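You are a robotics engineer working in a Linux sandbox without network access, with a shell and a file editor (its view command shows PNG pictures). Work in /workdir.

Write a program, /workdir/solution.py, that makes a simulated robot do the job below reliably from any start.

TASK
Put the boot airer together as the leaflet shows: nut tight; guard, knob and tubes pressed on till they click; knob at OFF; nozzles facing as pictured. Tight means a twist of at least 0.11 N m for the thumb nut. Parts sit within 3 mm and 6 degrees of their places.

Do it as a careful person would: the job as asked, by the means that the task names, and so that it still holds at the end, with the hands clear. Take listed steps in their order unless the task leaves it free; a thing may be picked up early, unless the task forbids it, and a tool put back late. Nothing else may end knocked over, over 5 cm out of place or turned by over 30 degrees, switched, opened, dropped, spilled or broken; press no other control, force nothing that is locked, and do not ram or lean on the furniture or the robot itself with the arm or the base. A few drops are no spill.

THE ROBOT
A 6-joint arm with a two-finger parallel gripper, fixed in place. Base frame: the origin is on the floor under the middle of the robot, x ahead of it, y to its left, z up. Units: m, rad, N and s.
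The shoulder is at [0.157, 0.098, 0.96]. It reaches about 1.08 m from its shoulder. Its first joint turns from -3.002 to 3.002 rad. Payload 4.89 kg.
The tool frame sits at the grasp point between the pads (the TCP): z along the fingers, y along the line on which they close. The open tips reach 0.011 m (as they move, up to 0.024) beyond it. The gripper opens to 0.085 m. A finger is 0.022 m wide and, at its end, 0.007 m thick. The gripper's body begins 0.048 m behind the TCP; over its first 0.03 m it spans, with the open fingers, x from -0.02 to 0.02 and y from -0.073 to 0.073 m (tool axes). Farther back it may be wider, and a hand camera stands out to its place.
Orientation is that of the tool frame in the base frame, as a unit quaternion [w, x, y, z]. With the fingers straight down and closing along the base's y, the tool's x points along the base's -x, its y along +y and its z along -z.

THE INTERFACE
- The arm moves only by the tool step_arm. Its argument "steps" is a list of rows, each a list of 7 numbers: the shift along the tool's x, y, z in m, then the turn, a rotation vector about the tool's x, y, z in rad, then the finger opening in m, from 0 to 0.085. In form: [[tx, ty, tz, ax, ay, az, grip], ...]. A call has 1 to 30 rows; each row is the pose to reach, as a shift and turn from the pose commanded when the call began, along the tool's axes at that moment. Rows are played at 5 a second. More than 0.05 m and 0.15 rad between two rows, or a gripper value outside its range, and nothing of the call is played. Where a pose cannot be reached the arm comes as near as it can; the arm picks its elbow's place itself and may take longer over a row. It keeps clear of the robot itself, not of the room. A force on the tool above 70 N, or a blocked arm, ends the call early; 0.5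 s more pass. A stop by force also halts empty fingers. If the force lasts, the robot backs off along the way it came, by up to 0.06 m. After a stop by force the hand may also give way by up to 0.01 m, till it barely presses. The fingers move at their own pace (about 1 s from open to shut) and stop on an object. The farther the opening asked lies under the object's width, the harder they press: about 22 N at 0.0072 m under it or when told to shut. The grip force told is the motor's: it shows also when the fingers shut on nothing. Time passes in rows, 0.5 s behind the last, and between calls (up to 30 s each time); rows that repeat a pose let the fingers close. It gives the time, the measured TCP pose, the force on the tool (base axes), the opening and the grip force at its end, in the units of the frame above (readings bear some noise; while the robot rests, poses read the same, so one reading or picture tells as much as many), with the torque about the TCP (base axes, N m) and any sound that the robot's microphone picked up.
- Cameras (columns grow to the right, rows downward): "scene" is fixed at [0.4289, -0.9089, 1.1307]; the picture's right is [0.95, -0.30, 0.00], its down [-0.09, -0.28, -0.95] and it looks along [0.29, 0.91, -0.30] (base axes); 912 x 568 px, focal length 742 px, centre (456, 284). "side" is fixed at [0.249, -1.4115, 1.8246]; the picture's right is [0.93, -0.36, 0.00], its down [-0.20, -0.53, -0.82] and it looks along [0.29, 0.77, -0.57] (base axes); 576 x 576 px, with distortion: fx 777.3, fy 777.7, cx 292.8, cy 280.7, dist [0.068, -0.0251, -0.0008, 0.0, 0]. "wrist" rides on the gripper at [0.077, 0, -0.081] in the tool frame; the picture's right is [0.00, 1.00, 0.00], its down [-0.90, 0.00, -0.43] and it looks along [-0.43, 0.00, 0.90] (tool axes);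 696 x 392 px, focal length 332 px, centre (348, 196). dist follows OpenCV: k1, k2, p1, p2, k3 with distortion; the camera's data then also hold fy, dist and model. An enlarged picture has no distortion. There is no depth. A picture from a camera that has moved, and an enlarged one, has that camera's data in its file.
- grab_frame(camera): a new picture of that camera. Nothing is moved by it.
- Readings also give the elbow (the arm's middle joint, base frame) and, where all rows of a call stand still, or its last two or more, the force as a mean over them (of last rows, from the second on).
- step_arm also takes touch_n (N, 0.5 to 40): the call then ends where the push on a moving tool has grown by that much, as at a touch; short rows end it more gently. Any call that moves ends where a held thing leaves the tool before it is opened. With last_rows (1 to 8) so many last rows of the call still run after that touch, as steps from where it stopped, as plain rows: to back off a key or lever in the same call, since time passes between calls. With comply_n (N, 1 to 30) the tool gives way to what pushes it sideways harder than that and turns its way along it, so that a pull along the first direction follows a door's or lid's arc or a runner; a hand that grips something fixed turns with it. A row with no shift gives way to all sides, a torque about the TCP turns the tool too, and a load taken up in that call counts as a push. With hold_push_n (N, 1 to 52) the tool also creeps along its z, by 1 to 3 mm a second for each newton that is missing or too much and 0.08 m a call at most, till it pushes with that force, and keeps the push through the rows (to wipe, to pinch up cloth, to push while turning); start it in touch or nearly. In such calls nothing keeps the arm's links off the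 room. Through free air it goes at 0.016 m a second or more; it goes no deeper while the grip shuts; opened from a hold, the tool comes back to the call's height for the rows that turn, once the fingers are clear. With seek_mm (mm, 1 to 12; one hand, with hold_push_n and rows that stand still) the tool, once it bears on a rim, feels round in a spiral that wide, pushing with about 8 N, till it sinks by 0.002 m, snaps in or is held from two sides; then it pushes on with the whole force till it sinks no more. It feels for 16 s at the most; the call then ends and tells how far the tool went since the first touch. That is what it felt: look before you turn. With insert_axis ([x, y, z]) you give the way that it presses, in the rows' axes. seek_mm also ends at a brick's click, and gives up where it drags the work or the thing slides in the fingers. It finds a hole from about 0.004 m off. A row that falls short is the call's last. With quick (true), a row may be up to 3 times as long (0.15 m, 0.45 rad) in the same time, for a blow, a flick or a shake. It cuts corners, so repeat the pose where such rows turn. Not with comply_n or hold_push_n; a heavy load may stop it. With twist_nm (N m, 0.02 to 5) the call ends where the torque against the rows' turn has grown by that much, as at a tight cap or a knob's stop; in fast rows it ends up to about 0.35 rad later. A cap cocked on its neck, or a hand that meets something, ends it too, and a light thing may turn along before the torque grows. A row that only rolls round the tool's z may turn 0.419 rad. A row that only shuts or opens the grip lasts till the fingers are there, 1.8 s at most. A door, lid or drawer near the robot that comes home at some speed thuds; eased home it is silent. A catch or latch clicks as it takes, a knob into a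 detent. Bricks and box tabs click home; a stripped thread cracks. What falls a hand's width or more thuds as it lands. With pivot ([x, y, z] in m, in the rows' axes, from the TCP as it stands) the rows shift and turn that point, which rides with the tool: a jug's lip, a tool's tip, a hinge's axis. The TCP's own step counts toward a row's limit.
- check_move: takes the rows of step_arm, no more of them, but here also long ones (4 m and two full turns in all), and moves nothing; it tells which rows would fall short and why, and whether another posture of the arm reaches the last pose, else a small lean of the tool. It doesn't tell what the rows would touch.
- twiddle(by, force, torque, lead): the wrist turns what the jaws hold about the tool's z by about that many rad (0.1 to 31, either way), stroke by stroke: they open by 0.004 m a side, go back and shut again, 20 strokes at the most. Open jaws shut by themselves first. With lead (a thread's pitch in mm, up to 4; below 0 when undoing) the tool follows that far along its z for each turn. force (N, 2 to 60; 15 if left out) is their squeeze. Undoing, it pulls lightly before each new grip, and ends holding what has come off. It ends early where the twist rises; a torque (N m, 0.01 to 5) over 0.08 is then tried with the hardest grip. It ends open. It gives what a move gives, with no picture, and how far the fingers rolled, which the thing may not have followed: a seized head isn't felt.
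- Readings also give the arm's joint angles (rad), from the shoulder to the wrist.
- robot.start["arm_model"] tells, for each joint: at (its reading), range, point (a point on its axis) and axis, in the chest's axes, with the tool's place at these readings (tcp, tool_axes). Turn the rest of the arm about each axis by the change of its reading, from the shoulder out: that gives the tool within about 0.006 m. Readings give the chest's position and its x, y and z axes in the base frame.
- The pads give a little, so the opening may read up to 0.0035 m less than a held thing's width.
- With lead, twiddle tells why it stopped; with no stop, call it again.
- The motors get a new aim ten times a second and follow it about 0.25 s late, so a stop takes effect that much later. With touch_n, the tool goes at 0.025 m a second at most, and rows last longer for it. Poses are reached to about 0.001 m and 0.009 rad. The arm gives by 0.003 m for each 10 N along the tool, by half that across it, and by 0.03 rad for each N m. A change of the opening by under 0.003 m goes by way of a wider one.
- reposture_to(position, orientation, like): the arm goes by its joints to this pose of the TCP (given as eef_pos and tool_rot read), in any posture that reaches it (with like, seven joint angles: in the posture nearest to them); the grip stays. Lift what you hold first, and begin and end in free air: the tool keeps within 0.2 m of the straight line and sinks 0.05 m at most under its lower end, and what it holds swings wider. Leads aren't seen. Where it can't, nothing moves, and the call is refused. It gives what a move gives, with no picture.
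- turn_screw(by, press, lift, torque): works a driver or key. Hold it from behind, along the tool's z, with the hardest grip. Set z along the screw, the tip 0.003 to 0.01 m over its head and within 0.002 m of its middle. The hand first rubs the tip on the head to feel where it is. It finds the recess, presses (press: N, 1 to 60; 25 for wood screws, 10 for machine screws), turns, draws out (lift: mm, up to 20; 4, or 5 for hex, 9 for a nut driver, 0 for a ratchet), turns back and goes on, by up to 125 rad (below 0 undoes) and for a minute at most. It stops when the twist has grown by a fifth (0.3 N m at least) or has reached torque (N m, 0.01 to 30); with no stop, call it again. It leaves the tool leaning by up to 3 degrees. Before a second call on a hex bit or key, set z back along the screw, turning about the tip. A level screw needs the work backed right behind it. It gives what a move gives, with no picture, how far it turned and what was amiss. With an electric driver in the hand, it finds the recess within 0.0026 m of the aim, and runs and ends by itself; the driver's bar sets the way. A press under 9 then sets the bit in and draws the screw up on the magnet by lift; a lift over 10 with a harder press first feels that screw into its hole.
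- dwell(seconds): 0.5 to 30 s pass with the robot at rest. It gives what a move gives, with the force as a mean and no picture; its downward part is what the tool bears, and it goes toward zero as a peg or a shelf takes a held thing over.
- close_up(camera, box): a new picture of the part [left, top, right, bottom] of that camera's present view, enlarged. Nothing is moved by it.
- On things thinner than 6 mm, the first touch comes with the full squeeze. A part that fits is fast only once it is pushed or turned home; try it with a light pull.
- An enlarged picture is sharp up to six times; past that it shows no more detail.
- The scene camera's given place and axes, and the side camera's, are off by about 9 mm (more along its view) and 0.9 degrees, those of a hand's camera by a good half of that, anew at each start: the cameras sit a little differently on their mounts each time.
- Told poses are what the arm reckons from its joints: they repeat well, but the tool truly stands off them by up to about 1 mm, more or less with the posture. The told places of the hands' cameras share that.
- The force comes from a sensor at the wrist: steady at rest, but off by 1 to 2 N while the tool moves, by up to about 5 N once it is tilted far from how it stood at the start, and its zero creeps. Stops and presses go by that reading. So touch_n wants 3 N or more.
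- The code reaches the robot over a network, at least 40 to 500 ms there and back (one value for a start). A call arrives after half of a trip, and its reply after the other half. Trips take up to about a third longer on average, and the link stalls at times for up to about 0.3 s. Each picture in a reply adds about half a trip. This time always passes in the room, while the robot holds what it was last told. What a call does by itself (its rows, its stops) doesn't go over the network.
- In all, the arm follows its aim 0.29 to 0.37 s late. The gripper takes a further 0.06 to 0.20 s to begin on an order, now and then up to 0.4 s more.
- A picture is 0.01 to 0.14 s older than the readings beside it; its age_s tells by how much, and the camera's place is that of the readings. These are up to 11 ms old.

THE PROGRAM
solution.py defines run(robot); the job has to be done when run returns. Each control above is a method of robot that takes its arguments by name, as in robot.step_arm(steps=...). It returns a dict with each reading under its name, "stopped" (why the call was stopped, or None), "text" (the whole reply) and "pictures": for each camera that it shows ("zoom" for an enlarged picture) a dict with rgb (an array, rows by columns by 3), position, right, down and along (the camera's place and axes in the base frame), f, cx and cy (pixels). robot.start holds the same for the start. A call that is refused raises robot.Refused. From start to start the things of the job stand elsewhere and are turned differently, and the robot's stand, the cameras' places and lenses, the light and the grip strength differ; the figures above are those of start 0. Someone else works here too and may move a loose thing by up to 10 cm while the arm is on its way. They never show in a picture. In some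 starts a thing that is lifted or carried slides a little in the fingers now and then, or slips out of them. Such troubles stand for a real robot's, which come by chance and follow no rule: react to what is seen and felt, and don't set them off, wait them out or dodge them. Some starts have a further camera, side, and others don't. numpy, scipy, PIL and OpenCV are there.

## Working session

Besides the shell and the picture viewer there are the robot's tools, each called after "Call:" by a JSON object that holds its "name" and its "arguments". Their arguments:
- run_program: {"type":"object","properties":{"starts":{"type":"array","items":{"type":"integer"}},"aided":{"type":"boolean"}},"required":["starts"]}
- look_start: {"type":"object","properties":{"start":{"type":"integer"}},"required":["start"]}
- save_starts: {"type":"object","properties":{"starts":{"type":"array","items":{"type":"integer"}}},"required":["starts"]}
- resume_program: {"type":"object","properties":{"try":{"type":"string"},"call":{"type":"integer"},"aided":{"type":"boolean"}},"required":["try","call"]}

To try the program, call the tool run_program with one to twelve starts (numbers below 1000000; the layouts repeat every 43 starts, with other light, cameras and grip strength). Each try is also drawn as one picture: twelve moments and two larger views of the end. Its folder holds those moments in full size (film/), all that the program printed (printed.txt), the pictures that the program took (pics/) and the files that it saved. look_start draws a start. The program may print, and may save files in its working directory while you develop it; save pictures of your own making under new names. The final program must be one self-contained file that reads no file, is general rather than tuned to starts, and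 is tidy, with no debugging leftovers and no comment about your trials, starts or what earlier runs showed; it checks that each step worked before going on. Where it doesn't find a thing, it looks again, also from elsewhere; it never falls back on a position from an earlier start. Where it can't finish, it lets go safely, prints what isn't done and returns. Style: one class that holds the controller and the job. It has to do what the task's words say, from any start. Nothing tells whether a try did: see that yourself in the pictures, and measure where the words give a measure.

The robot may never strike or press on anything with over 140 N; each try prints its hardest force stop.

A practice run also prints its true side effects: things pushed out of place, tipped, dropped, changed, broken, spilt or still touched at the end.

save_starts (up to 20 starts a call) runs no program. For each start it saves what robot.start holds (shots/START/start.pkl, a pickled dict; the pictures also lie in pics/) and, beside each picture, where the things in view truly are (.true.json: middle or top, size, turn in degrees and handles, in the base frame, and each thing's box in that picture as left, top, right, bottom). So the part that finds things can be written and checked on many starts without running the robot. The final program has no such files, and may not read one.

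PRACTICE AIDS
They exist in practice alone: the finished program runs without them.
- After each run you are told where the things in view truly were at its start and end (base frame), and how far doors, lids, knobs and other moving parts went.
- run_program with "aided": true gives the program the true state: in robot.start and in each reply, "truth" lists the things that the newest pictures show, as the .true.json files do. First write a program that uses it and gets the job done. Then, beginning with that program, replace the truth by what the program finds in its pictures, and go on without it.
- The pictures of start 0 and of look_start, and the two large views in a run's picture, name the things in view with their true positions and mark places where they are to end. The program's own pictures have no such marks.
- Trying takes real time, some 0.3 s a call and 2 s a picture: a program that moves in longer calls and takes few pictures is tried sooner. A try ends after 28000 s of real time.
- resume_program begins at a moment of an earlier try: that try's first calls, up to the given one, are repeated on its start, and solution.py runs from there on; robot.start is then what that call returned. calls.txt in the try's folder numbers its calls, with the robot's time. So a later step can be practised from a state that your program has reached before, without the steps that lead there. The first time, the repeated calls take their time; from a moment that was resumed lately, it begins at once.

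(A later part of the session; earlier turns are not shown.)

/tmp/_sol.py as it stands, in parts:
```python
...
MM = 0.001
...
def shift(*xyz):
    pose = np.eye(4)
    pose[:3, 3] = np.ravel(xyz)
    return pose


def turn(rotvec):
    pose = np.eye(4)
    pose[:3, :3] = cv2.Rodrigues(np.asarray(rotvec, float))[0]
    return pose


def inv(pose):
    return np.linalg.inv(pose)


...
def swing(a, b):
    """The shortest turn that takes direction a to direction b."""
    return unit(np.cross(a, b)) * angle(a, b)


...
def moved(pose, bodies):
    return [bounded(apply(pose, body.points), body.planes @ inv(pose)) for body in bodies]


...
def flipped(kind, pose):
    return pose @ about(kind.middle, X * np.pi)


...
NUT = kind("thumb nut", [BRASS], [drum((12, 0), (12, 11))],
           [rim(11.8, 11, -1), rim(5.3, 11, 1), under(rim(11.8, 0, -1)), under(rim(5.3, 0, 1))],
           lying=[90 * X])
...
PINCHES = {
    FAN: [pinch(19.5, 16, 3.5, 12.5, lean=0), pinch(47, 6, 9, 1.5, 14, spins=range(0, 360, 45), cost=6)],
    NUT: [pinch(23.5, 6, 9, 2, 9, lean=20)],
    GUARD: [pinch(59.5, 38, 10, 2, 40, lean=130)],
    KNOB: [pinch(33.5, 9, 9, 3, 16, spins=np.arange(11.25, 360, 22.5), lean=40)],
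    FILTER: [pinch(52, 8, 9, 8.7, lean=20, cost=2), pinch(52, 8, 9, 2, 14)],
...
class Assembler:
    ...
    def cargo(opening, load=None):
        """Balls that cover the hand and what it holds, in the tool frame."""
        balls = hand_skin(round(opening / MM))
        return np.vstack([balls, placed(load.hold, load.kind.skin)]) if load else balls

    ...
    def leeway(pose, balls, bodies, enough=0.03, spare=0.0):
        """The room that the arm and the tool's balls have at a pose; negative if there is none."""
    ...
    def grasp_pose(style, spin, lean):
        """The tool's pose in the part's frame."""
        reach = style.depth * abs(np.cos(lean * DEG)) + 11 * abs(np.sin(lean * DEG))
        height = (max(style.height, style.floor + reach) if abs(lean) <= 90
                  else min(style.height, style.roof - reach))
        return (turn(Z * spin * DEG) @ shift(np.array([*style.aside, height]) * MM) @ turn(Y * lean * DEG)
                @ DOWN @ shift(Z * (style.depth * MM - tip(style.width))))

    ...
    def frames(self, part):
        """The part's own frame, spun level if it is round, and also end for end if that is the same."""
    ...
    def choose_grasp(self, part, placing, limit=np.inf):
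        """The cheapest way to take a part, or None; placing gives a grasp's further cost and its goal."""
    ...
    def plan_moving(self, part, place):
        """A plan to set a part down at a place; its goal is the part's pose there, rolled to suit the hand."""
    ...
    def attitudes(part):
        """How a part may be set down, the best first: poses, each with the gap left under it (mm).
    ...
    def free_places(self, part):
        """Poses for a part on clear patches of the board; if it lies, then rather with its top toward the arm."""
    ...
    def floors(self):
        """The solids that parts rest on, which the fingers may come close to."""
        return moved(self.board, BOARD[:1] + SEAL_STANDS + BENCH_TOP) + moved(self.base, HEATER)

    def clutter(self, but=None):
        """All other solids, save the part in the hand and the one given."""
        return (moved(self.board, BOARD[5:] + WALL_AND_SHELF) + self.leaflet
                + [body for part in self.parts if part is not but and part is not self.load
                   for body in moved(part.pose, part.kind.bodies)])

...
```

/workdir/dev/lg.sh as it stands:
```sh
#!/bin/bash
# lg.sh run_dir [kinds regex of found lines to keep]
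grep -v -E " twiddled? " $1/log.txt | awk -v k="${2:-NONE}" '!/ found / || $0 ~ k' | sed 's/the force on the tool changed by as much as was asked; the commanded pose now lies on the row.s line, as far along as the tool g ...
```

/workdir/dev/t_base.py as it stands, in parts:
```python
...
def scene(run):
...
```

```bash
cd /workdir; bash dev/lg.sh runs/035_start101 'thumb' | cut -c1-120 | head -60; echo ====; bash dev/lg.sh runs/036_start97 'mitten' | cut -c1-120 | head -40
```

```text
252 #10 base 0.57 [0.1 0.1 0.0 | 0.0 0.0 -0.0]
252 #10 found thumb nut 0.88 [-39.7 39.9 77.7 | -0.8 0.2 -0.0]
252 #10 plan thumb nut 0.1 (0, 0.0, 0, 38) ((-40, 40), 0)
273 #11   inspect 0.81 [-0.1 0.1 0.3 | 1.5 -0.8 0.0] [-39.8 40.0 78.0 | 0.7 -0.6 0.0]
274 #12   inspect 0.85 [-0.3 -0.2 -0.2 | -1.4 1.3 -0.0] [-40.1 39.7 77.8 | -0.7 0.7 0.0]
280 #12   grip [0.5 -0.1 -0.1 | 0.4 -0.2 0.0] 0.023 38.2 [0.7, -0.1, 1.1]
284 #13   hold 0.87 [-0.5 -0.1 -0.3 | -1.1 0.3 0.0] 0.023
288 #13   lower 5 False [-40.2 39.8 80.9 | -0.3 -0.0 -0.1] 0.023
296 #14   thread 0.89 [0.1 0.9 -6.8 | 0.1 0.0 0.1]
296 #14 SETBACK the thumb nut is the wrong way up
325 #24 base 0.58 [0.0 0.3 0.0 | 0.0 0.0 -0.0]
325 #24 found thumb nut 0.89 [-39.9 40.7 88.9 | -179.3 0.0 -1.6]
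325 #24 drag thumb nut [-39.3 40.7 113.5 | -0.1 -180.0 -0.1] [0.025 0.043 0.   ]
363 #24     stopped in row 18: touch None [0.2, 0.5, 1.6]
368 #24   dragged [-14.8 84.7 93.8 | -0.0 -179.8 -0.7] [0.4, 0.0, 0.5]
369 #24 SETBACK the thumb nut could not be gripped where it lay
397 #34 base 0.59 [-0.0 0.2 0.0 | 0.0 0.0 -0.0]
397 #34 found thumb nut 0.89 [-39.8 40.5 88.7 | -178.8 -0.0 -0.8]
397 #34 drag thumb nut [-39.3 40.5 113.2 | -0.1 -180.0 -0.1] [ 0.043 -0.025  0.   ]
436 #34     stopped in row 18: touch None [0.7, -0.1, 1.7]
440 #34   dragged [3.5 15.4 100.3 | -0.2 -179.8 0.4] [0.8, 0.4, 0.6]
442 #34 SETBACK the thumb nut could not be gripped where it lay
469 #44 base 0.57 [0.0 0.2 0.0 | 0.0 0.0 -0.0]
469 #44 found thumb nut 0.89 [-39.5 40.1 88.8 | 179.2 -0.0 1.2]
469 #44 drag thumb nut [-39.0 39.9 113.4 | -0.1 -180.0 -0.1] [0.025 0.043 0.   ]
510 #44     stopped in row 18: touch None [0.5, 0.4, 1.7]
514 #44   dragged [-14.7 82.9 99.9 | -0.2 179.8 -0.1] [0.0, -0.5, 1.4]
516 #44 SETBACK the thumb nut could not be gripped where it lay
547 #54 base 0.57 [0.2 -0.1 0.0 | 0.0 0.0 0.0]
547 #54 found thumb nut 0.83 [-39.5 40.4 88.8 | 178.0 0.0 -0.5]
547 #54 drag thumb nut [-39.1 40.1 113.4 | -0.1 -180.0 -0.1] [0.013 0.048 0.   ]
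588 #54     stopped in row 19: touch None [0.2, -0.2, 1.9]
592 #54   dragged [-26.2 88.4 103.9 | -0.3 179.8 0.2] [0.7, 0.0, 1.5]
594 #54 SETBACK the thumb nut could not be gripped where it lay
621 #64 base 0.59 [0.1 0.2 0.0 | 0.0 0.0 -0.1]
621 #64 found thumb nut 0.9 [-39.7 40.6 88.7 | 179.9 0.0 1.1]
621 #64 drag thumb nut [-39.2 40.5 113.3 | -0.1 -180.0 -0.1] [0.013 0.048 0.   ]
662 #64     stopped in row 19: touch None [0.6, -0.3, 2.4]
666 #64   dragged [-26.3 88.1 104.5 | 0.2 -179.9 -0.5] [0.5, -0.7, 1.2]
668 #64 SETBACK the thumb nut could not be gripped where it lay
====
1016 #10 base 0.51 [0.1 0.2 0.0 | 0.0 0.0 0.1]
1016 #10 found mitten nozzle 0.97 [-45.7 -315.0 0.1 | 0.2 -0.1 11.0]
1016 #10 found mitten nozzle 0.85 [-72.4 191.5 22.1 | 88.0 -55.4 -41.6]
1016 #10 plan mitten nozzle 1.3 (0, 0.0, 0, 32) ((-20, -128), 90)
1033 #11   inspect 1.0 [-0.6 0.3 0.7 | -0.1 -0.2 -0.5] [-46.4 -314.9 0.7 | -0.1 -0.2 10.5]
1035 #12   inspect 0.99 [0.1 -0.4 -0.5 | 0.0 0.2 0.4] [-46.4 -315.3 -0.5 | -0.0 0.2 10.9]
1040 #12   grip [-0.1 0.2 -0.9 | 0.1 0.0 0.1] 0.0181 23.3 [-0.4, -1.0, 0.8]
1047 #13   hold 0.94 [0.7 0.7 0.6 | 0.5 0.5 -0.1] 0.0181
1051 #13     stopped in row 5: touch None [-0.3, -1.3, 0.1]
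1051 #13   lower 5 True [-19.6 -129.1 137.8 | -0.2 0.4 90.0] 0.0181
1052 #14   hold 0.94 [-0.3 -0.5 -0.3 | 0.0 -0.1 -0.5] 0.0181
1057 #14     stopped in row 10: touch None [-0.4, -1.1, 0.4]
1057 #14   lower 5 True [-19.5 -128.5 122.4 | -0.0 -0.0 90.2] 0.0181
1060 #15   seated 1.0 [0.5 -0.4 -0.7 | -0.1 -0.8 -0.6]
1060 #15 drag mitten nozzle [-104.7 172.9 48.9 | 0.4 -179.8 0.0] [-0.05  0.    0.  ]
1100 #15     stopped in row 14: touch None [-0.2, -1.4, 1.1]
1104 #15   dragged [-154.3 172.9 43.3 | -0.0 -179.9 0.1] [0.0, -0.6, 3.5]
1106 #15 SETBACK the mitten nozzle could not be gripped where it lay
1136 #25 base 0.51 [0.0 0.3 0.0 | 0.0 0.0 0.1]
1136 #25 found mitten nozzle 0.88 [-72.3 191.3 22.1 | 88.1 -55.5 -42.1]
1136 #25 drag mitten nozzle [-104.8 172.9 48.8 | 0.4 -179.8 0.0] [-0.05  0.    0.  ]
1178 #25     stopped in row 14: touch None [0.0, -1.1, 0.5]
1182 #25   dragged [-155.1 172.9 43.3 | 0.3 -180.0 -0.4] [-0.3, -0.8, 3.5]
1184 #25 SETBACK the mitten nozzle could not be gripped where it lay
1213 #35 base 0.5 [0.1 0.2 0.0 | 0.0 0.0 0.1]
1213 #35 found mitten nozzle 0.86 [-72.7 191.7 22.2 | 88.4 -54.8 -42.3]
1213 #35 drag mitten nozzle [-105.1 173.1 48.9 | 0.4 -179.8 0.0] [-0.05  0.    0.  ]
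1254 #35     stopped in row 14: touch None [0.2, -0.4, 0.2]
1258 #35   dragged [-155.0 172.5 43.4 | -0.2 -179.8 -0.0] [0.7, 0.8, 4.8]
1260 #35 SETBACK the mitten nozzle could not be gripped where it lay
1290 #45 base 0.48 [0.1 -0.1 0.0 | 0.0 0.0 0.1]
1290 #45 found mitten nozzle 0.92 [-73.7 192.3 22.7 | 89.2 -54.2 -41.9]
1290 #45 drag mitten nozzle [-105.8 173.4 49.1 | 0.4 -179.8 0.0] [-0.05  0.    0.  ]
1331 #45     stopped in row 15: touch None [0.7, -0.2, 0.5]
1336 #45   dragged [-155.5 173.2 43.3 | -0.2 179.8 0.0] [0.5, 0.4, 2.8]
1338 #45 SETBACK the mitten nozzle could not be gripped where it lay
1367 #55 base 0.51 [-0.0 0.4 0.0 | 0.0 0.0 0.1]
1367 #55 found mitten nozzle 0.93 [-73.7 192.5 22.7 | 89.4 -53.5 -42.3]
1367 #55 drag mitten nozzle [-105.9 173.5 49.3 | 0.4 -179.8 0.0] [-0.05  0.    0.  ]
1408 #55     stopped in row 15: touch None [0.7, 0.2, 0.4]
```

```bash
cd /workdir && export OMP_NUM_THREADS=1; cat > /tmp/t.py <<'E'
__name__='x'
exec(open('/workdir/dev/t_base.py').read())
a,ends,views,parts=scene('035_start101'); a.doubt=1; a.chance=np.random.default_rng(0); a.parts=parts(12)
p=[p for p in a.parts if p.kind is NUT][0]; p.pose=flipped(NUT,p.pose)
L=list(a.free_places(p)); print(len(L), a.attitudes(p))
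g=a.choose_grasp(p,lambda *x:(0,None)); print(g and g.info)
st=PINCHES[NUT][0]; fr=next(a.frames(p))
for lean in (130,140,150,-130,-150):
    T=fr@a.grasp_pose(st,0,lean); print(lean,T[2,2].round(2),[round(a.leeway(T,a.cargo(.0305),B)/MM,1) for B in (a.floors(),moved(p.pose,NUT.bodies),a.clutter(p))])
    goal=L[0]@inv(p.pose)@fr; grasp=a.grasp_pose(st,0,lean); goal=goal@turn(swing(grasp[:3,2]*[1,1,0],goal[2,:3]*[-1,-1,0])); D=shift(Z*MM)@goal@grasp
    print('   ',D[2,2].round(2),[round(a.leeway(D,a.cargo(.0305),B)/MM,1) for B in (a.floors(),a.clutter(p))])
for pl in L[:3]: print(a.plan_moving(p,pl))
E
python3 /tmp/t.py
```

```text
43 [(array([[ 1.    ,  0.    ,  0.    ,  0.    ],
       [ 0.    ,  0.    , -1.    ,  0.0055],
       [ 0.    ,  1.    ,  0.    ,  0.012 ],
       [ 0.    ,  0.    ,  0.    ,  1.    ]]), 0)]
(0, 180.0, 140, 38)
130 -0.63 [-1000.0, -1000.0, -1000.0]
    -0.77 [np.float64(-10.0), np.float64(-7.2)]
140 -0.76 [-1000.0, -1000.0, -1000.0]
    -0.64 [np.float64(-28.8), np.float64(-10.1)]
150 -0.86 [-1000.0, -1000.0, -1000.0]
    -0.5 [np.float64(-34.7), np.float64(-9.7)]
-130 -0.65 [-1000.0, -1000.0, -1000.0]
    -0.77 [np.float64(-34.1), np.float64(-8.3)]
-150 -0.87 [-1000.0, -1000.0, -1000.0]
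    -0.5 [-1000.0, -1000.0]
None
None
None
```

```bash
cd /workdir; ls; ls dev; wc -l dev/p*.py; cat dev/build.sh
```

```text
__pycache__
dev
pics
runs
shots
solution.py
start0
build.sh
cock.py
crop.py
e1.py
ed.py
fake.py
hook_drop.py
hook_flip.py
hook_off.py
hook_phase.py
io_.py
lg.sh
lib0.py
miss.py
mkworlds.py
mont.py
off.py
p1_geo.py
p2_see.py
p3_move.py
p4_job.py
phase.py
phase2.py
qual.py
resume.json
rows.sh
seals.py
shape.py
shots.py
t_base.py
t_contrast.py
t_far.py
t_find.py
t_job.py
t_over.py
t_plan.py
t_refit.py
t_rest.py
t_surveys.py
t_top.py
tries.py
v1
v2
v3
v4
v5
v6
v6b
v7
worlds.pkl
worlds2.pkl
x_go.py
x_head.py
xbuild.sh
  486 dev/p1_geo.py
  457 dev/p2_see.py
  293 dev/p3_move.py
  593 dev/p4_job.py
   23 dev/phase.py
   18 dev/phase2.py
 1870 total
#!/bin/bash
# build.sh [final]
cd /workdir
if [ "$1" = final ]; then cat dev/p[0-9]_*.py | grep -v '#DEV$' > solution.py; else cat dev/p[0-9]_*.py > solution.py; fi
python3 -m py_compile solution.py && wc -l solution.py
```

```bash
cd /workdir; cat dev/p1_geo.py
```

```text
"""Assembles the boot airer: finds each part with the hand camera, fits it and checks it."""
from contextlib import suppress
from functools import lru_cache
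from itertools import product, takewhile

import cv2
import numpy as np
from scipy.optimize import least_squares
from scipy.spatial import ConvexHull
from scipy.spatial.transform import Rotation

MM = 0.001
DEG = np.pi / 180
X, Y, Z = np.eye(3)


class Record:
    """A plain bundle of named values."""

    def __init__(self, **values):
        vars(self).update(values)


# ---------------------------------------------------------------------- poses

def shift(*xyz):
    pose = np.eye(4)
    pose[:3, 3] = np.ravel(xyz)
    return pose


def turn(rotvec):
    pose = np.eye(4)
    pose[:3, :3] = cv2.Rodrigues(np.asarray(rotvec, float))[0]
    return pose


def inv(pose):
    return np.linalg.inv(pose)


def apply(pose, points):
    return np.asarray(points) @ pose[:3, :3].T + pose[:3, 3]


def rotvec(pose):
    return Rotation.from_matrix(pose[:3, :3]).as_rotvec()


def about(point, vector):
    return shift(point) @ turn(vector) @ shift(-np.asarray(point))


def norm(vector):
    return np.linalg.norm(vector, axis=-1)


def unit(vector):
    return vector / (norm(vector)[..., None] + 1e-12)


def angle(a, b):
    return np.arctan2(norm(np.cross(a, b)), np.dot(a, b))


def swing(a, b):
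    """The shortest turn that takes direction a to direction b."""
    return unit(np.cross(a, b)) * angle(a, b)


def line(start, end, step=0.045, turn_step=0.13):
    """Evenly spaced poses from just after start up to end."""
    way, spin = end[:3, 3] - start[:3, 3], rotvec(inv(start) @ end)
    count = int(max(norm(way) / step, norm(spin) / turn_step)) + 1
    return [shift(way * t) @ start @ turn(spin * t) for t in np.arange(1, count + 1) / count]


def wrap(value, period=2 * np.pi):
    return (value + period / 2) % period - period / 2


def ramp(value, zero, one):
    return np.clip((value - zero) / (one - zero), 0, 1)


DOWN = turn(Y * np.pi)


# --------------------------------------------- convex solids (arguments in mm)

def circle(radius, z, count=48, at=(0, 0)):
    a = np.arange(count) * 2 * np.pi / count
    return np.c_[at[0] + radius * np.cos(a), at[1] + radius * np.sin(a), np.full(count, z)] * MM


def bounded(points, planes):
    return Record(points=points, planes=planes, bounds=np.array([points.min(0), points.max(0)]))


def solid(points):
    """A convex body: its corners and its largest faces."""
    hull = ConvexHull(points)
    a, b, c = points[hull.simplices].transpose(1, 0, 2)
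    planes, face = np.unique(hull.equations.round(6), axis=0, return_inverse=True)
    area = np.bincount(face.ravel(), norm(np.cross(b - a, c - a)))
    return bounded(points[hull.vertices], planes[np.argsort(-area)[:50]])


def drum(*profile, at=(0, 0)):
    return solid(np.vstack([circle(radius, z, at=at) for radius, z in profile]))


def box(xs, ys, zs, pose=np.eye(4)):
    return solid(apply(pose, np.array(list(product(xs, ys, zs))) * MM))


def slab(outline, half, rounding):
    """An (x, z) outline drawn out along y and swollen by its edge radius."""
    ball = np.vstack([circle(rounding * np.cos(a), rounding * np.sin(a), 16)
                      for a in np.linspace(-90, 90, 7) * DEG])[:, [0, 2, 1]]
    core = np.array([(x, y, z) for x, z in outline for y in (-half, half)]) * MM
    return solid((core[:, None] + ball).reshape(-1, 3))


def moved(pose, bodies):
    return [bounded(apply(pose, body.points), body.planes @ inv(pose)) for body in bodies]


def skin(bodies, step, margin):
    """Small balls (x, y, z, radius) spread over the bodies' faces."""
    points = []
    for body in bodies:
        for corners in body.points[ConvexHull(body.points).simplices]:
            n = int(norm(corners - np.roll(corners, 1, 0)).max() / (step * MM)) + 1
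            points += [np.array([(i, j, n - i - j) for i in range(n + 1)
                                 for j in range(n + 1 - i)]) @ corners / n]
    points = np.vstack([body.points for body in bodies] + points)
    points = points[np.unique((points / (step * MM)).round(), axis=0, return_index=True)[1]]
    return np.c_[points, np.full(len(points), margin * MM)]


def placed(pose, balls):
    return np.c_[apply(pose, balls[:, :3]), balls[:, 3]]


def gap(balls, bodies, enough=0.03):
    """The least distance from the balls to the bodies, counted up to enough."""
    low, high = balls[:, :3] - balls[:, 3:], balls[:, :3] + balls[:, 3:]
    bounds = np.array([body.bounds for body in bodies])
    apart = np.maximum(bounds[:, 0] - high.max(0), low.min(0) - bounds[:, 1]).max(1)
    for i in np.flatnonzero(apart < enough):
        near = balls[np.maximum(bounds[i, 0] - high, low - bounds[i, 1]).max(1) < enough]
        if len(near):
            planes = bodies[i].planes
            distance = (near[:, :3] @ planes[:, :3].T + planes[:, 3]).max(1) - near[:, 3]
            enough = min(enough, distance.min())
    return enough


def crossing(bodies, eye, points, grow=0.0):
    """Where the sight line to each point enters each body (1 at the point, inf for a miss)."""
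    planes = np.vstack([body.planes for body in bodies]).astype(np.float32)
    first = np.cumsum([0] + [len(body.planes) for body in bodies[:-1]])
    slope = (points - eye).astype(np.float32) @ planes[:, :3].T + 1e-12
    t = (grow - planes[:, :3] @ eye - planes[:, 3]).astype(np.float32) / slope
    enter = np.maximum.reduceat(np.where(slope < 0, t, 0), first, axis=1)
    leave = np.minimum.reduceat(np.where(slope > 0, t, np.inf), first, axis=1)
    return np.where(enter < leave, enter, np.inf)


# ------- marks: rows of (point, direction toward the brighter side, face normal)

def rim(radius, z, bright, count=32):
    """A circular edge on a top face; bright is +1 if it is lighter outside, else -1."""
    return np.c_[circle(radius, z, count), bright * unit(circle(1, 0, count)), np.tile(Z, (count, 1))]


def under(marks, height=0):
    """The marks, turned over onto the underside."""
    return marks * np.tile([1, -1, -1], 3) + np.eye(9)[2] * height


def stripe(centre, along, across, length, width, bright, count=3):
    """The outline of a printed bar on the face whose normal is along x across."""
    sides = [(along * length * u + across * s * width / 2, across * s)
             for u in np.linspace(-0.36, 0.36, count) for s in (-1, 1)]
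    ends = [(along * s * length / 2, along * s) for s in (-1, 1)]
    return np.array([np.r_[(centre + spot) * MM, out * bright, np.cross(along, across)]
                     for spot, out in sides + ends])


# ---------------------------------------------------------------------- parts

RED, BLUE, ORANGE, BRASS, GREY, BLACK, WHITE = range(7)
HUES = {RED: ((-25, -15, 11, 16), 0.3), BLUE: ((185, 200, 240, 255), 0.22),
        ORANGE: ((10, 15, 26.5, 29), 0.35), BRASS: ((35, 38, 60, 75), 0.42)}
SHADES = {GREY: (-1, 0, 0.7, 0.85), BLACK: (-1, 0, 0.36, 0.48), WHITE: (0.55, 0.7, 9, 10)}


def kind(name, colours, bodies, marks, period=0, reversible=False, lying=()):
    """A sort of part.

    period: the turn (degrees) after which it looks the same, 0 if it is round.
    lying: the tilts (degrees) at which it can rest, other than upright.
    """
    points = np.vstack([body.points for body in bodies])
    height = points[:, 2].max()
    rests = [turn(tilt * DEG) @ shift(0, 0, -height / 2) for tilt in (0 * X, *lying)]
    rests = [shift(0, 0, -apply(rest, points)[:, 2].min()) @ rest for rest in rests]
    marks = np.vstack(marks)
    if reversible:
        marks = np.vstack([marks, under(marks, height)])
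    cloud = np.random.default_rng(0).uniform(points.min(0) - 0.01, points.max(0) + 0.01, (6000, 3))
    depth = np.min([(cloud @ body.planes[:, :3].T + body.planes[:, 3]).max(1) for body in bodies], 0)
    inside, outside = (cloud[np.abs(depth - middle) < 0.003][:100] for middle in (-0.003, 0.007))
    return Record(name=name, colours=colours, bodies=bodies, marks=marks, points=points,
                  inside=inside, outside=outside, skin=skin(bodies, 6, 0),
                  height=height, middle=Z * height / 2, size=norm(points - Z * height / 2).max(),
                  flat=height < 0.02, period=period * DEG, reversible=reversible, rests=rests)


def nudged(kind, pose, way, spin):
    """A part's pose, shifted (mm) and turned about its middle (degrees)."""
    return shift(way * MM) @ about(apply(pose, kind.middle), spin * DEG) @ pose


def flipped(kind, pose):
    return pose @ about(kind.middle, X * np.pi)


def on_edge(part):
    return part.kind.flat and part.pose[2, 2] < 0.57


def tube(name, length):
    return kind(name, [GREY], [drum((15.4, 0), (16, 0.6), (16, length - 0.6), (15.4, length))],
                [rim(13.1, length, 1, 48)], reversible=True, lying=[90 * X])


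TOPPLED = [90 * X, 180 * X]
STUB = [drum((11, 0), (12.4, 1.5), (12.4, 18)), drum((17.3, 18), (17.3, 26), (15.5, 28))]
FAN = kind("fan wheel", [BLUE],
           [drum((10, 0), (10, 18))]
           + [box((9, 23.7), (-0.7, 0.7), (-5.2, 5.2),
                  turn(Z * k * 45 * DEG) @ shift(0, 0, 6 * MM) @ turn(X * 30 * DEG))
              for k in range(8)],
           [rim(9.7, 18, -1), rim(5.5, 18, 1), under(rim(9.7, 0, -1)), under(rim(5.5, 0, 1))], period=45,
           lying=[apply(turn(Z * 22.5 * DEG), tilt * X) for tilt in (90, 150, 180)])
NUT = kind("thumb nut", [BRASS], [drum((12, 0), (12, 11))],
           [rim(11.8, 11, -1), rim(5.3, 11, 1), under(rim(11.8, 0, -1)), under(rim(5.3, 0, 1))],
           lying=[90 * X])
GUARD = kind("fan guard", [GREY], [drum((30, 0), (30, 50))],
             [rim(26.9, 50, 1, 48), under(rim(26.9, 0, 1, 48))], lying=TOPPLED)
FILTER = kind("air filter", [WHITE, BLACK], [drum((25, 0), (26, 1), (26, 15), (25, 16))],
              [rim(23.2, 16.2, -1, 48)], lying=TOPPLED)
KNOB = kind("timer knob", [BLACK], [drum((17, 0), (17, 16), (15, 18))],
            [rim(15, 18, -1), stripe((8.6, 0, 18.4), X, Y, 13.2, 3.3, -1, 9), under(rim(4.2, 0, 1))],
            period=360, lying=TOPPLED)
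SEAL = kind("seal ring", [RED], [drum((18.5, 0), (19.5, 1), (19.5, 5), (18.5, 6))],
            [rim(18.5, 6, -1), rim(14, 6, 1)], reversible=True,
            lying=[tilt * X for tilt in (90, 60, -60, 30, -30)])
SHORT, LONG = tube("short tube", 80), tube("long tube", 125)
COLLAR = kind("drip collar", [BLUE], [drum((27, 0), (29.3, 2), (29.4, 13)), drum((20, 0), (20, 16))],
              [rim(26.8, 13, 1), rim(20, 16, -1), rim(17.3, 16, 1), under(rim(18, 0, 1))], lying=TOPPLED)
BOOT = kind("boot nozzle", [ORANGE],
            STUB + [slab([(12.6, 31), (12.6, 47), (11.5, 51), (8.5, 54), (4.5, 55), (-42.6, 55),
                          (-42.6, 47.5), (-40.5, 44.5), (-15.5, 31)], 12, 3)],
            [stripe((x, 0, 58.2), Y, -X, 18, 2.6, 1) for x in (-16, -23, -30, -37)],
            period=360, lying=[94 * X, -94 * X, 180 * X, -52 * Y, 93 * Y])
MITTEN = kind("mitten nozzle", [ORANGE],
              STUB + [slab([(s * x, z) for s in (-1, 1) for x, z in
                            [(14, 31), (21.8, 48), (22.2, 52), (20.1, 63), (18, 69.5), (13.5, 73.5),
                             (9, 75)]], 6, 3)],
              [stripe((x, s * 9.2, 55), Z, s * X, 26, 2.4, 1) for x in (-12, -4, 4, 12) for s in (-1, 1)],
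              period=180, lying=[99 * X, 75 * Y])
NOZZLES = (BOOT, MITTEN)
LEAFLET = kind("leaflet", [WHITE], [box((0, 3), (-210, 210), (0, 297), turn(Y * 30 * DEG))],
               [np.zeros((0, 9))], period=360)
# Spots that tell a top from an underside: rows of light ones, of which one has to match, and dark ones.
TOPS = {GUARD: (circle(2.5, 43, 8)[None], circle(20, 43, 50)),
        FILTER: (np.stack([circle(radius, 16) for radius in range(18, 22)]), circle(24.6, 16)),
        KNOB: (np.stack([circle(radius, 18.4, 72) for radius in range(6, 14)], 1), circle(10, 18)),
        COLLAR: (circle(18.6, 16)[None], circle(23.4, 14.5))}
STOCK = [(GUARD, 1), (LONG, 2), (SHORT, 2), (BOOT, 2), (MITTEN, 2), (COLLAR, 2), (FILTER, 1),
         (FAN, 1), (SEAL, 4), (KNOB, 1), (NUT, 1)]

# The heater base: x toward its back, y to its left, z up from the work board (mm).
DECK = 54
MOTOR, SPINDLE = (-40, 40), (-46, -52)
MITTEN_SPIGOTS, BOOT_SPIGOTS = [(-20, 128), (-20, -128)], [(50, 62), (50, -62)]
SPIGOTS = MITTEN_SPIGOTS + BOOT_SPIGOTS
HOLES = np.array([(*at, 78) for at in SPIGOTS]) * MM
HEATER = ([box((-90, 90), (-160, 160), (0, DECK)), drum((27, DECK), (27, 60), at=MOTOR),
           drum((4, 60), (4, 86), at=MOTOR), drum((3, DECK), (3, 66), at=SPINDLE)]
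          + [drum((12.5, DECK), (12.5, 78), at=at) for at in SPIGOTS])
CASING = kind("heater base", [WHITE], [slab(list(product((-82, 82), (12, DECK - 8))), 152, 8)],
              [np.zeros((0, 9))], period=180)

# The work board that carries the base, with its stands and holders, and the bench under it.
BENCH = -10
SEAL_STANDS = [drum((16, 0), (16, 8), at=(-212, y)) for y in (-310, -235, 235, 310)]
BOARD = ([box((-260, 110), (-450, 450), (BENCH, 0))] + SEAL_STANDS
         + [drum((19, 0), (19, 16), at=(-88, y)) for y in (-320, -235, 235, 320)]
         + [drum((12.5, 0), (12.5, 16), at=(38, y)) for y in (-310, -235, 235, 310)])
PATCHES = [(-170, y) for y in (0, 60, -60, 120, -120)] + list(product((-160, -20), (-390, 390)))
LEAFLET_STAND = [solid(np.vstack([LEAFLET.points, LEAFLET.points * [1, 1, 0]])),
                 box((0, 160), (-235, 235), (-6, -2))]
LEAFLET_ZONE = [slab([(135, 0), (330, 0), (275, 250), (330, 250)], 330, 5)]
BENCH_TOP = [box((-285, 600), (-590, 620), (-60, BENCH))]
WALL_AND_SHELF = [box((-900, 600), (620, 700), (-700, 900)), box((122, 600), (-600, 620), (592, 1200))]

# The space over the board that is searched for parts.
CELL, CORNER, GRID = 0.004, np.array([-0.31, -0.6, -0.01]), (165, 304, 35)

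# Camera stops over the board: (eye, target, roll of the hand in degrees).
CALIBRATION = [(eye, (0, 0, 0.07), yaw) for eye, yaw in
               [((-0.05, 0.24, 0.36), -80), ((-0.06, -0.02, 0.40), -80), ((0.02, 0, 0.36), 0),
                ((-0.06, 0.02, 0.40), 80), ((-0.05, -0.24, 0.36), 80)]]
SURVEY = ([((-0.08, y, 0.41), (0.09, 0.95 * y, 0), 0) for y in np.linspace(-0.48, 0.48, 5)]
          + [((-0.28, y, 0.40), (-0.13, 0.95 * y, 0), 0) for y in np.linspace(0.48, -0.48, 5)])


# ---------------------------------------------------------- the leaflet's steps

def pinch(width, height, depth, floor=2, roof=np.inf, spins=range(0, 360, 15), lean=30, aside=(0, 0),
          slacks=(14, 7), cost=0, squeeze=8, soft=False, blind=()):
    """A way to hold a part (mm, degrees).

    The pads meet it at this height and the tips reach depth farther, but never under floor nor, where
    they come from the part's underside, over roof.
    spins: the hand's turns about the part's axis. lean: how far it may lean off that axis, save at need.
    slacks, squeeze: how much wider than the part the fingers come in, and how much narrower they shut.
    soft: the grip squashes the part. blind: leans at which the camera sees the part only end on.
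    """
    most = 150 if roof < np.inf else lean + 20 * (0 < lean < 50)
    leans = {value: abs(value) / 12 + 10 * (abs(value) > lean or value in blind)
             for value in range(-most, most + 1, 10)}
    return Record(width=width * MM, height=height, depth=depth, floor=floor, roof=roof, spins=spins,
                  aside=aside, leans=leans, slacks=slacks, cost=cost, squeeze=squeeze * MM, soft=soft)


BY_THE_WALL = pinch(12, 4, 2.5, 1.5, spins=range(0, 360, 30), lean=0, aside=(0, 13.2), slacks=[7.5])
BY_THE_FLANGE = pinch(34.5, 16, 6, -20, lean=150, cost=16)
PINCHES = {
    FAN: [pinch(19.5, 16, 3.5, 12.5, lean=0), pinch(47, 6, 9, 1.5, 14, spins=range(0, 360, 45), cost=6)],
    NUT: [pinch(23.5, 6, 9, 2, 9, lean=20)],
    GUARD: [pinch(59.5, 38, 10, 2, 40, lean=130)],
    KNOB: [pinch(33.5, 9, 9, 3, 16, spins=np.arange(11.25, 360, 22.5), lean=40)],
    FILTER: [pinch(52, 8, 9, 8.7, lean=20, cost=2), pinch(52, 8, 9, 2, 14)],
    SEAL: [BY_THE_WALL,
           *(pinch(39, 3, depth, -20, lean=90, cost=3 - depth, squeeze=13, soft=True)
             for depth in (3, 1.7, 0.5))],
    SHORT: [pinch(32, 64 - 16 * n, 8, lean=130, cost=1.6 * n, blind=(30, 40)) for n in range(3)],
    LONG: [pinch(32, 109 - 16 * n, 8, lean=130, cost=1.6 * n, blind=(30, 40)) for n in range(4)],
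    COLLAR: [pinch(58, 8, 9, 2.5, 14)],
    MITTEN: [pinch(18, 60, 10, spins=[0, 180], lean=50),
             pinch(50.5, 51, 7, spins=[90, 270], lean=130, cost=4), BY_THE_FLANGE],
    BOOT: [*(pinch(30, 47, 8, spins=[90 - 90 * s], lean=50, aside=(-5 * s, 0)) for s in (1, -1)),
           *(pinch(61, 47, 7, spins=[90 * s], lean=130, aside=(0, 15 * s), cost=4) for s in (1, -1)),
           BY_THE_FLANGE]}


def step(kind, spots, seat, mouth, release=None, yaws=None, clicks=False):
    """Parts of a kind go on at the spots.

    Heights of a part's underside (mm): where it sits, where it first meets its mate, and where the
    hand lets it go. yaws: the ways that it may face (degrees), if that matters.
    """
    return Record(kind=kind, spots=spots, seat=seat * MM, mouth=mouth * MM, hover=(max(mouth, 78) + 14) * MM,
                  release=(release or seat) * MM, yaws=yaws, clicks=clicks)


PITCH, TIGHT = 1.25 * MM, 0.16
AWKWARD, FAR = 16, 0.88
HANGING = [(Z * 18.5, apply(turn(Z * a * DEG), X * 28)) for a in range(0, 360, 45)]
SPIRAL = [apply(turn(Z * 2.4 * n), -X * np.sqrt(n) * 0.65 * MM) for n in range(10)]
STEPS = [step(FAN, [MOTOR], 60, 86),
         step(NUT, [MOTOR], 78, 86, release=84),
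         step(GUARD, [MOTOR], DECK, 86, clicks=True),
         step(KNOB, [SPINDLE], DECK, 66, yaws=[0], clicks=True),
         step(FILTER, [MOTOR], 97, 104),
         step(SEAL, SPIGOTS, DECK, 78, release=77.5),
         step(SHORT, MITTEN_SPIGOTS, 60, 78, clicks=True),
         step(LONG, BOOT_SPIGOTS, 60, 78, clicks=True),
         step(COLLAR, BOOT_SPIGOTS, 60, 185, release=124),
         step(MITTEN, MITTEN_SPIGOTS, 122, 140, yaws=[90, 270]),
         step(BOOT, BOOT_SPIGOTS, 167, 185, yaws=[0])]
STEP_OF = {step.kind: step for step in STEPS}


# --------------------------------------------------------------- hand and arm

CAMERA = shift(0.077, 0, -0.0807) @ turn(Y * -25.5 * DEG) @ turn(Z * 90 * DEG)
OPEN, HOVER = 0.085, 0.045
HOME = np.array([0.5, 0.1, 1.12])


def tip(opening):
    """How far the finger tips reach beyond the TCP."""
    return np.sqrt(0.0567 ** 2 - (opening / 2 - 0.0054) ** 2) - 0.0319


@lru_cache(maxsize=None)
def hand(opening_mm):
    """The hand's solids in the tool frame; the first four are the fingers."""
    y, z = opening_mm / 2, tip(opening_mm * MM) / MM

    def pair(half, outline):
        return [solid(np.array([(x, s * a, b) for x in (-half, half) for a, b in outline]) * MM)
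                for s in (-1, 1)]

    return (pair(11, [(y, z), (y + 7, z), (y, z - 38), (y + 7, z - 38)])
            + pair(8, [(y + 7, z - 5), (y + 14, z - 10), (y + 14, z - 40), (y, z - 40)])
            + pair(14, [(y, z - 38), (y + 14, z - 36), (y + 31, z - 43), (y + 33, z - 52),
                        (68, -76), (63, -98), (10, -98), (y, z - 52)])
            + pair(20, [(y, z - 42), (y + 12, z - 42), (y + 12, z - 54), (20, -80), (6, -70)])
            + [box((-16, 16), (-30, 30), (-48, -105)), drum((39, -98), (39, -160)),
               box((-57, -30), (-20, 20), (-84, -126)), box((30, 80), (-8, 8), (-102, -128)),
               box((-14, 14), (-13, 13), (-35, -2), CAMERA)])


@lru_cache(maxsize=None)
def hand_skin(opening_mm):
    solids = hand(opening_mm)
    return np.vstack([skin(solids[:4], 3.5, 1), skin(solids[4:9], 8, 3), skin(solids[9:], 12, 8)])


SHOULDER = np.array([0.06, 0, 0.96])
UPPER_ARM, FOREARM, SIDESTEP, WRIST_LINK, HAND_LENGTH = 0.425, 0.392, 0.134, 0.1, 0.242
# The elbow's stretch and fold (cosines), the hand's cant and roll.
LIMITS, MARGINS = np.array([0.978, 0.93, 78 * DEG, 3.03]), np.array([0.009, 0.01, 7 * DEG, 0.12])
# The camera and the knuckles, and how far each has to stay from the forearm's axis.
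BULGES = np.array([(*apply(CAMERA, -Z * 0.02), 0.085), (0, 0.05, -0.08, 0.09), (0, -0.05, -0.08, 0.09)])
# A compact posture, and how far each joint goes toward it on a detour.
TUCKED = np.array([0, 0.1, 1.7, 0, 0, 0])
DETOURS = [(0, 0, 0, 0, 0, 0), (0, 0, 0, 0, 0.4, 0), (0, 0.5, 0.5, 0, 0.2, 0), (0, 1, 1, 0.5, 0.4, 0)]


def posture(pose, spare=0.0):
    """Swing, upper arm and forearm slopes, and the hand's pitch, cant and roll; None if out of reach.

    spare: how much of the usual margin to the joints' limits has to remain, from 0 to 1.
    """
    wrist = apply(pose, -Z * HAND_LENGTH) - SHOULDER
    if norm(wrist[:2]) < 0.25 + 0.02 * spare:
        return None
    heading = np.arctan2(wrist[1], wrist[0]) - np.arcsin(SIDESTEP / norm(wrist[:2]))
    back = turn(-Z * heading)
    m = back @ pose @ DOWN
    pitch, cant, roll = np.arctan2(m[0, 2], m[2, 2]), -np.arcsin(m[1, 2]), np.arctan2(m[1, 0], m[1, 1])
    out, _, up = apply(back, wrist) - apply(turn(Y * pitch), X * WRIST_LINK)
    cosine = (out ** 2 + up ** 2 - UPPER_ARM ** 2 - FOREARM ** 2) / (2 * UPPER_ARM * FOREARM)
    if np.any([cosine, -cosine, abs(cant), abs(roll)] > LIMITS - spare * MARGINS):
        return None
    bend = np.arccos(cosine)
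    upper = np.arctan2(out, up) - np.arctan2(FOREARM * np.sin(bend), UPPER_ARM + FOREARM * cosine)
    if abs(upper + bend - pitch - 1.8) > 2.9 - 0.08 * spare:
        return None
    return np.array([heading, upper, upper + bend, pitch, cant, roll])


def stance(angles):
    """The tool's pose at a posture, and balls that cover the forearm and wrist."""
    heading, upper, fore, pitch, cant, roll = angles
    root = shift(SHOULDER) @ turn(Z * heading)
    elbow = apply(turn(Y * upper), Z * UPPER_ARM)
    first = elbow + apply(turn(Y * fore), Z * FOREARM)
    second = first + Y * SIDESTEP
    wrist = shift(second) @ turn(Y * pitch) @ shift(X * WRIST_LINK) @ turn(X * cant) @ turn(Z * roll) @ DOWN
    chain = [(elbow, first, 14, 0.05), (first - Y * 0.02, second - Y * 0.04, 5, 0.05),
             (1.2 * second - 0.2 * wrist[:3, 3], wrist[:3, 3], 5, 0.05),
             (wrist[:3, 3], apply(wrist, Z * 0.07), 4, 0.05)]
    balls = np.vstack([np.c_[apply(root, np.linspace(a, b, n)), np.full(n, r)] for a, b, n, r in chain])
    return root @ wrist @ shift(Z * HAND_LENGTH), balls


def sweep(start, end):
    """The tool's poses from just after one posture up to another, in rows that the arm accepts."""
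    fine = [stance(angles)[0] for angles in np.linspace(start, end, 41)]
    pace = max(max(norm(b[:3, 3] - a[:3, 3]) / 0.045, norm(rotvec(inv(a) @ b)) / 0.13)
               for a, b in zip(fine, fine[1:]))
    return [stance(angles)[0] for angles in np.linspace(start, end, int(40 * pace) + 2)[1:]]


class Setback(Exception):
    """A step did not work out; it may be tried again."""
```

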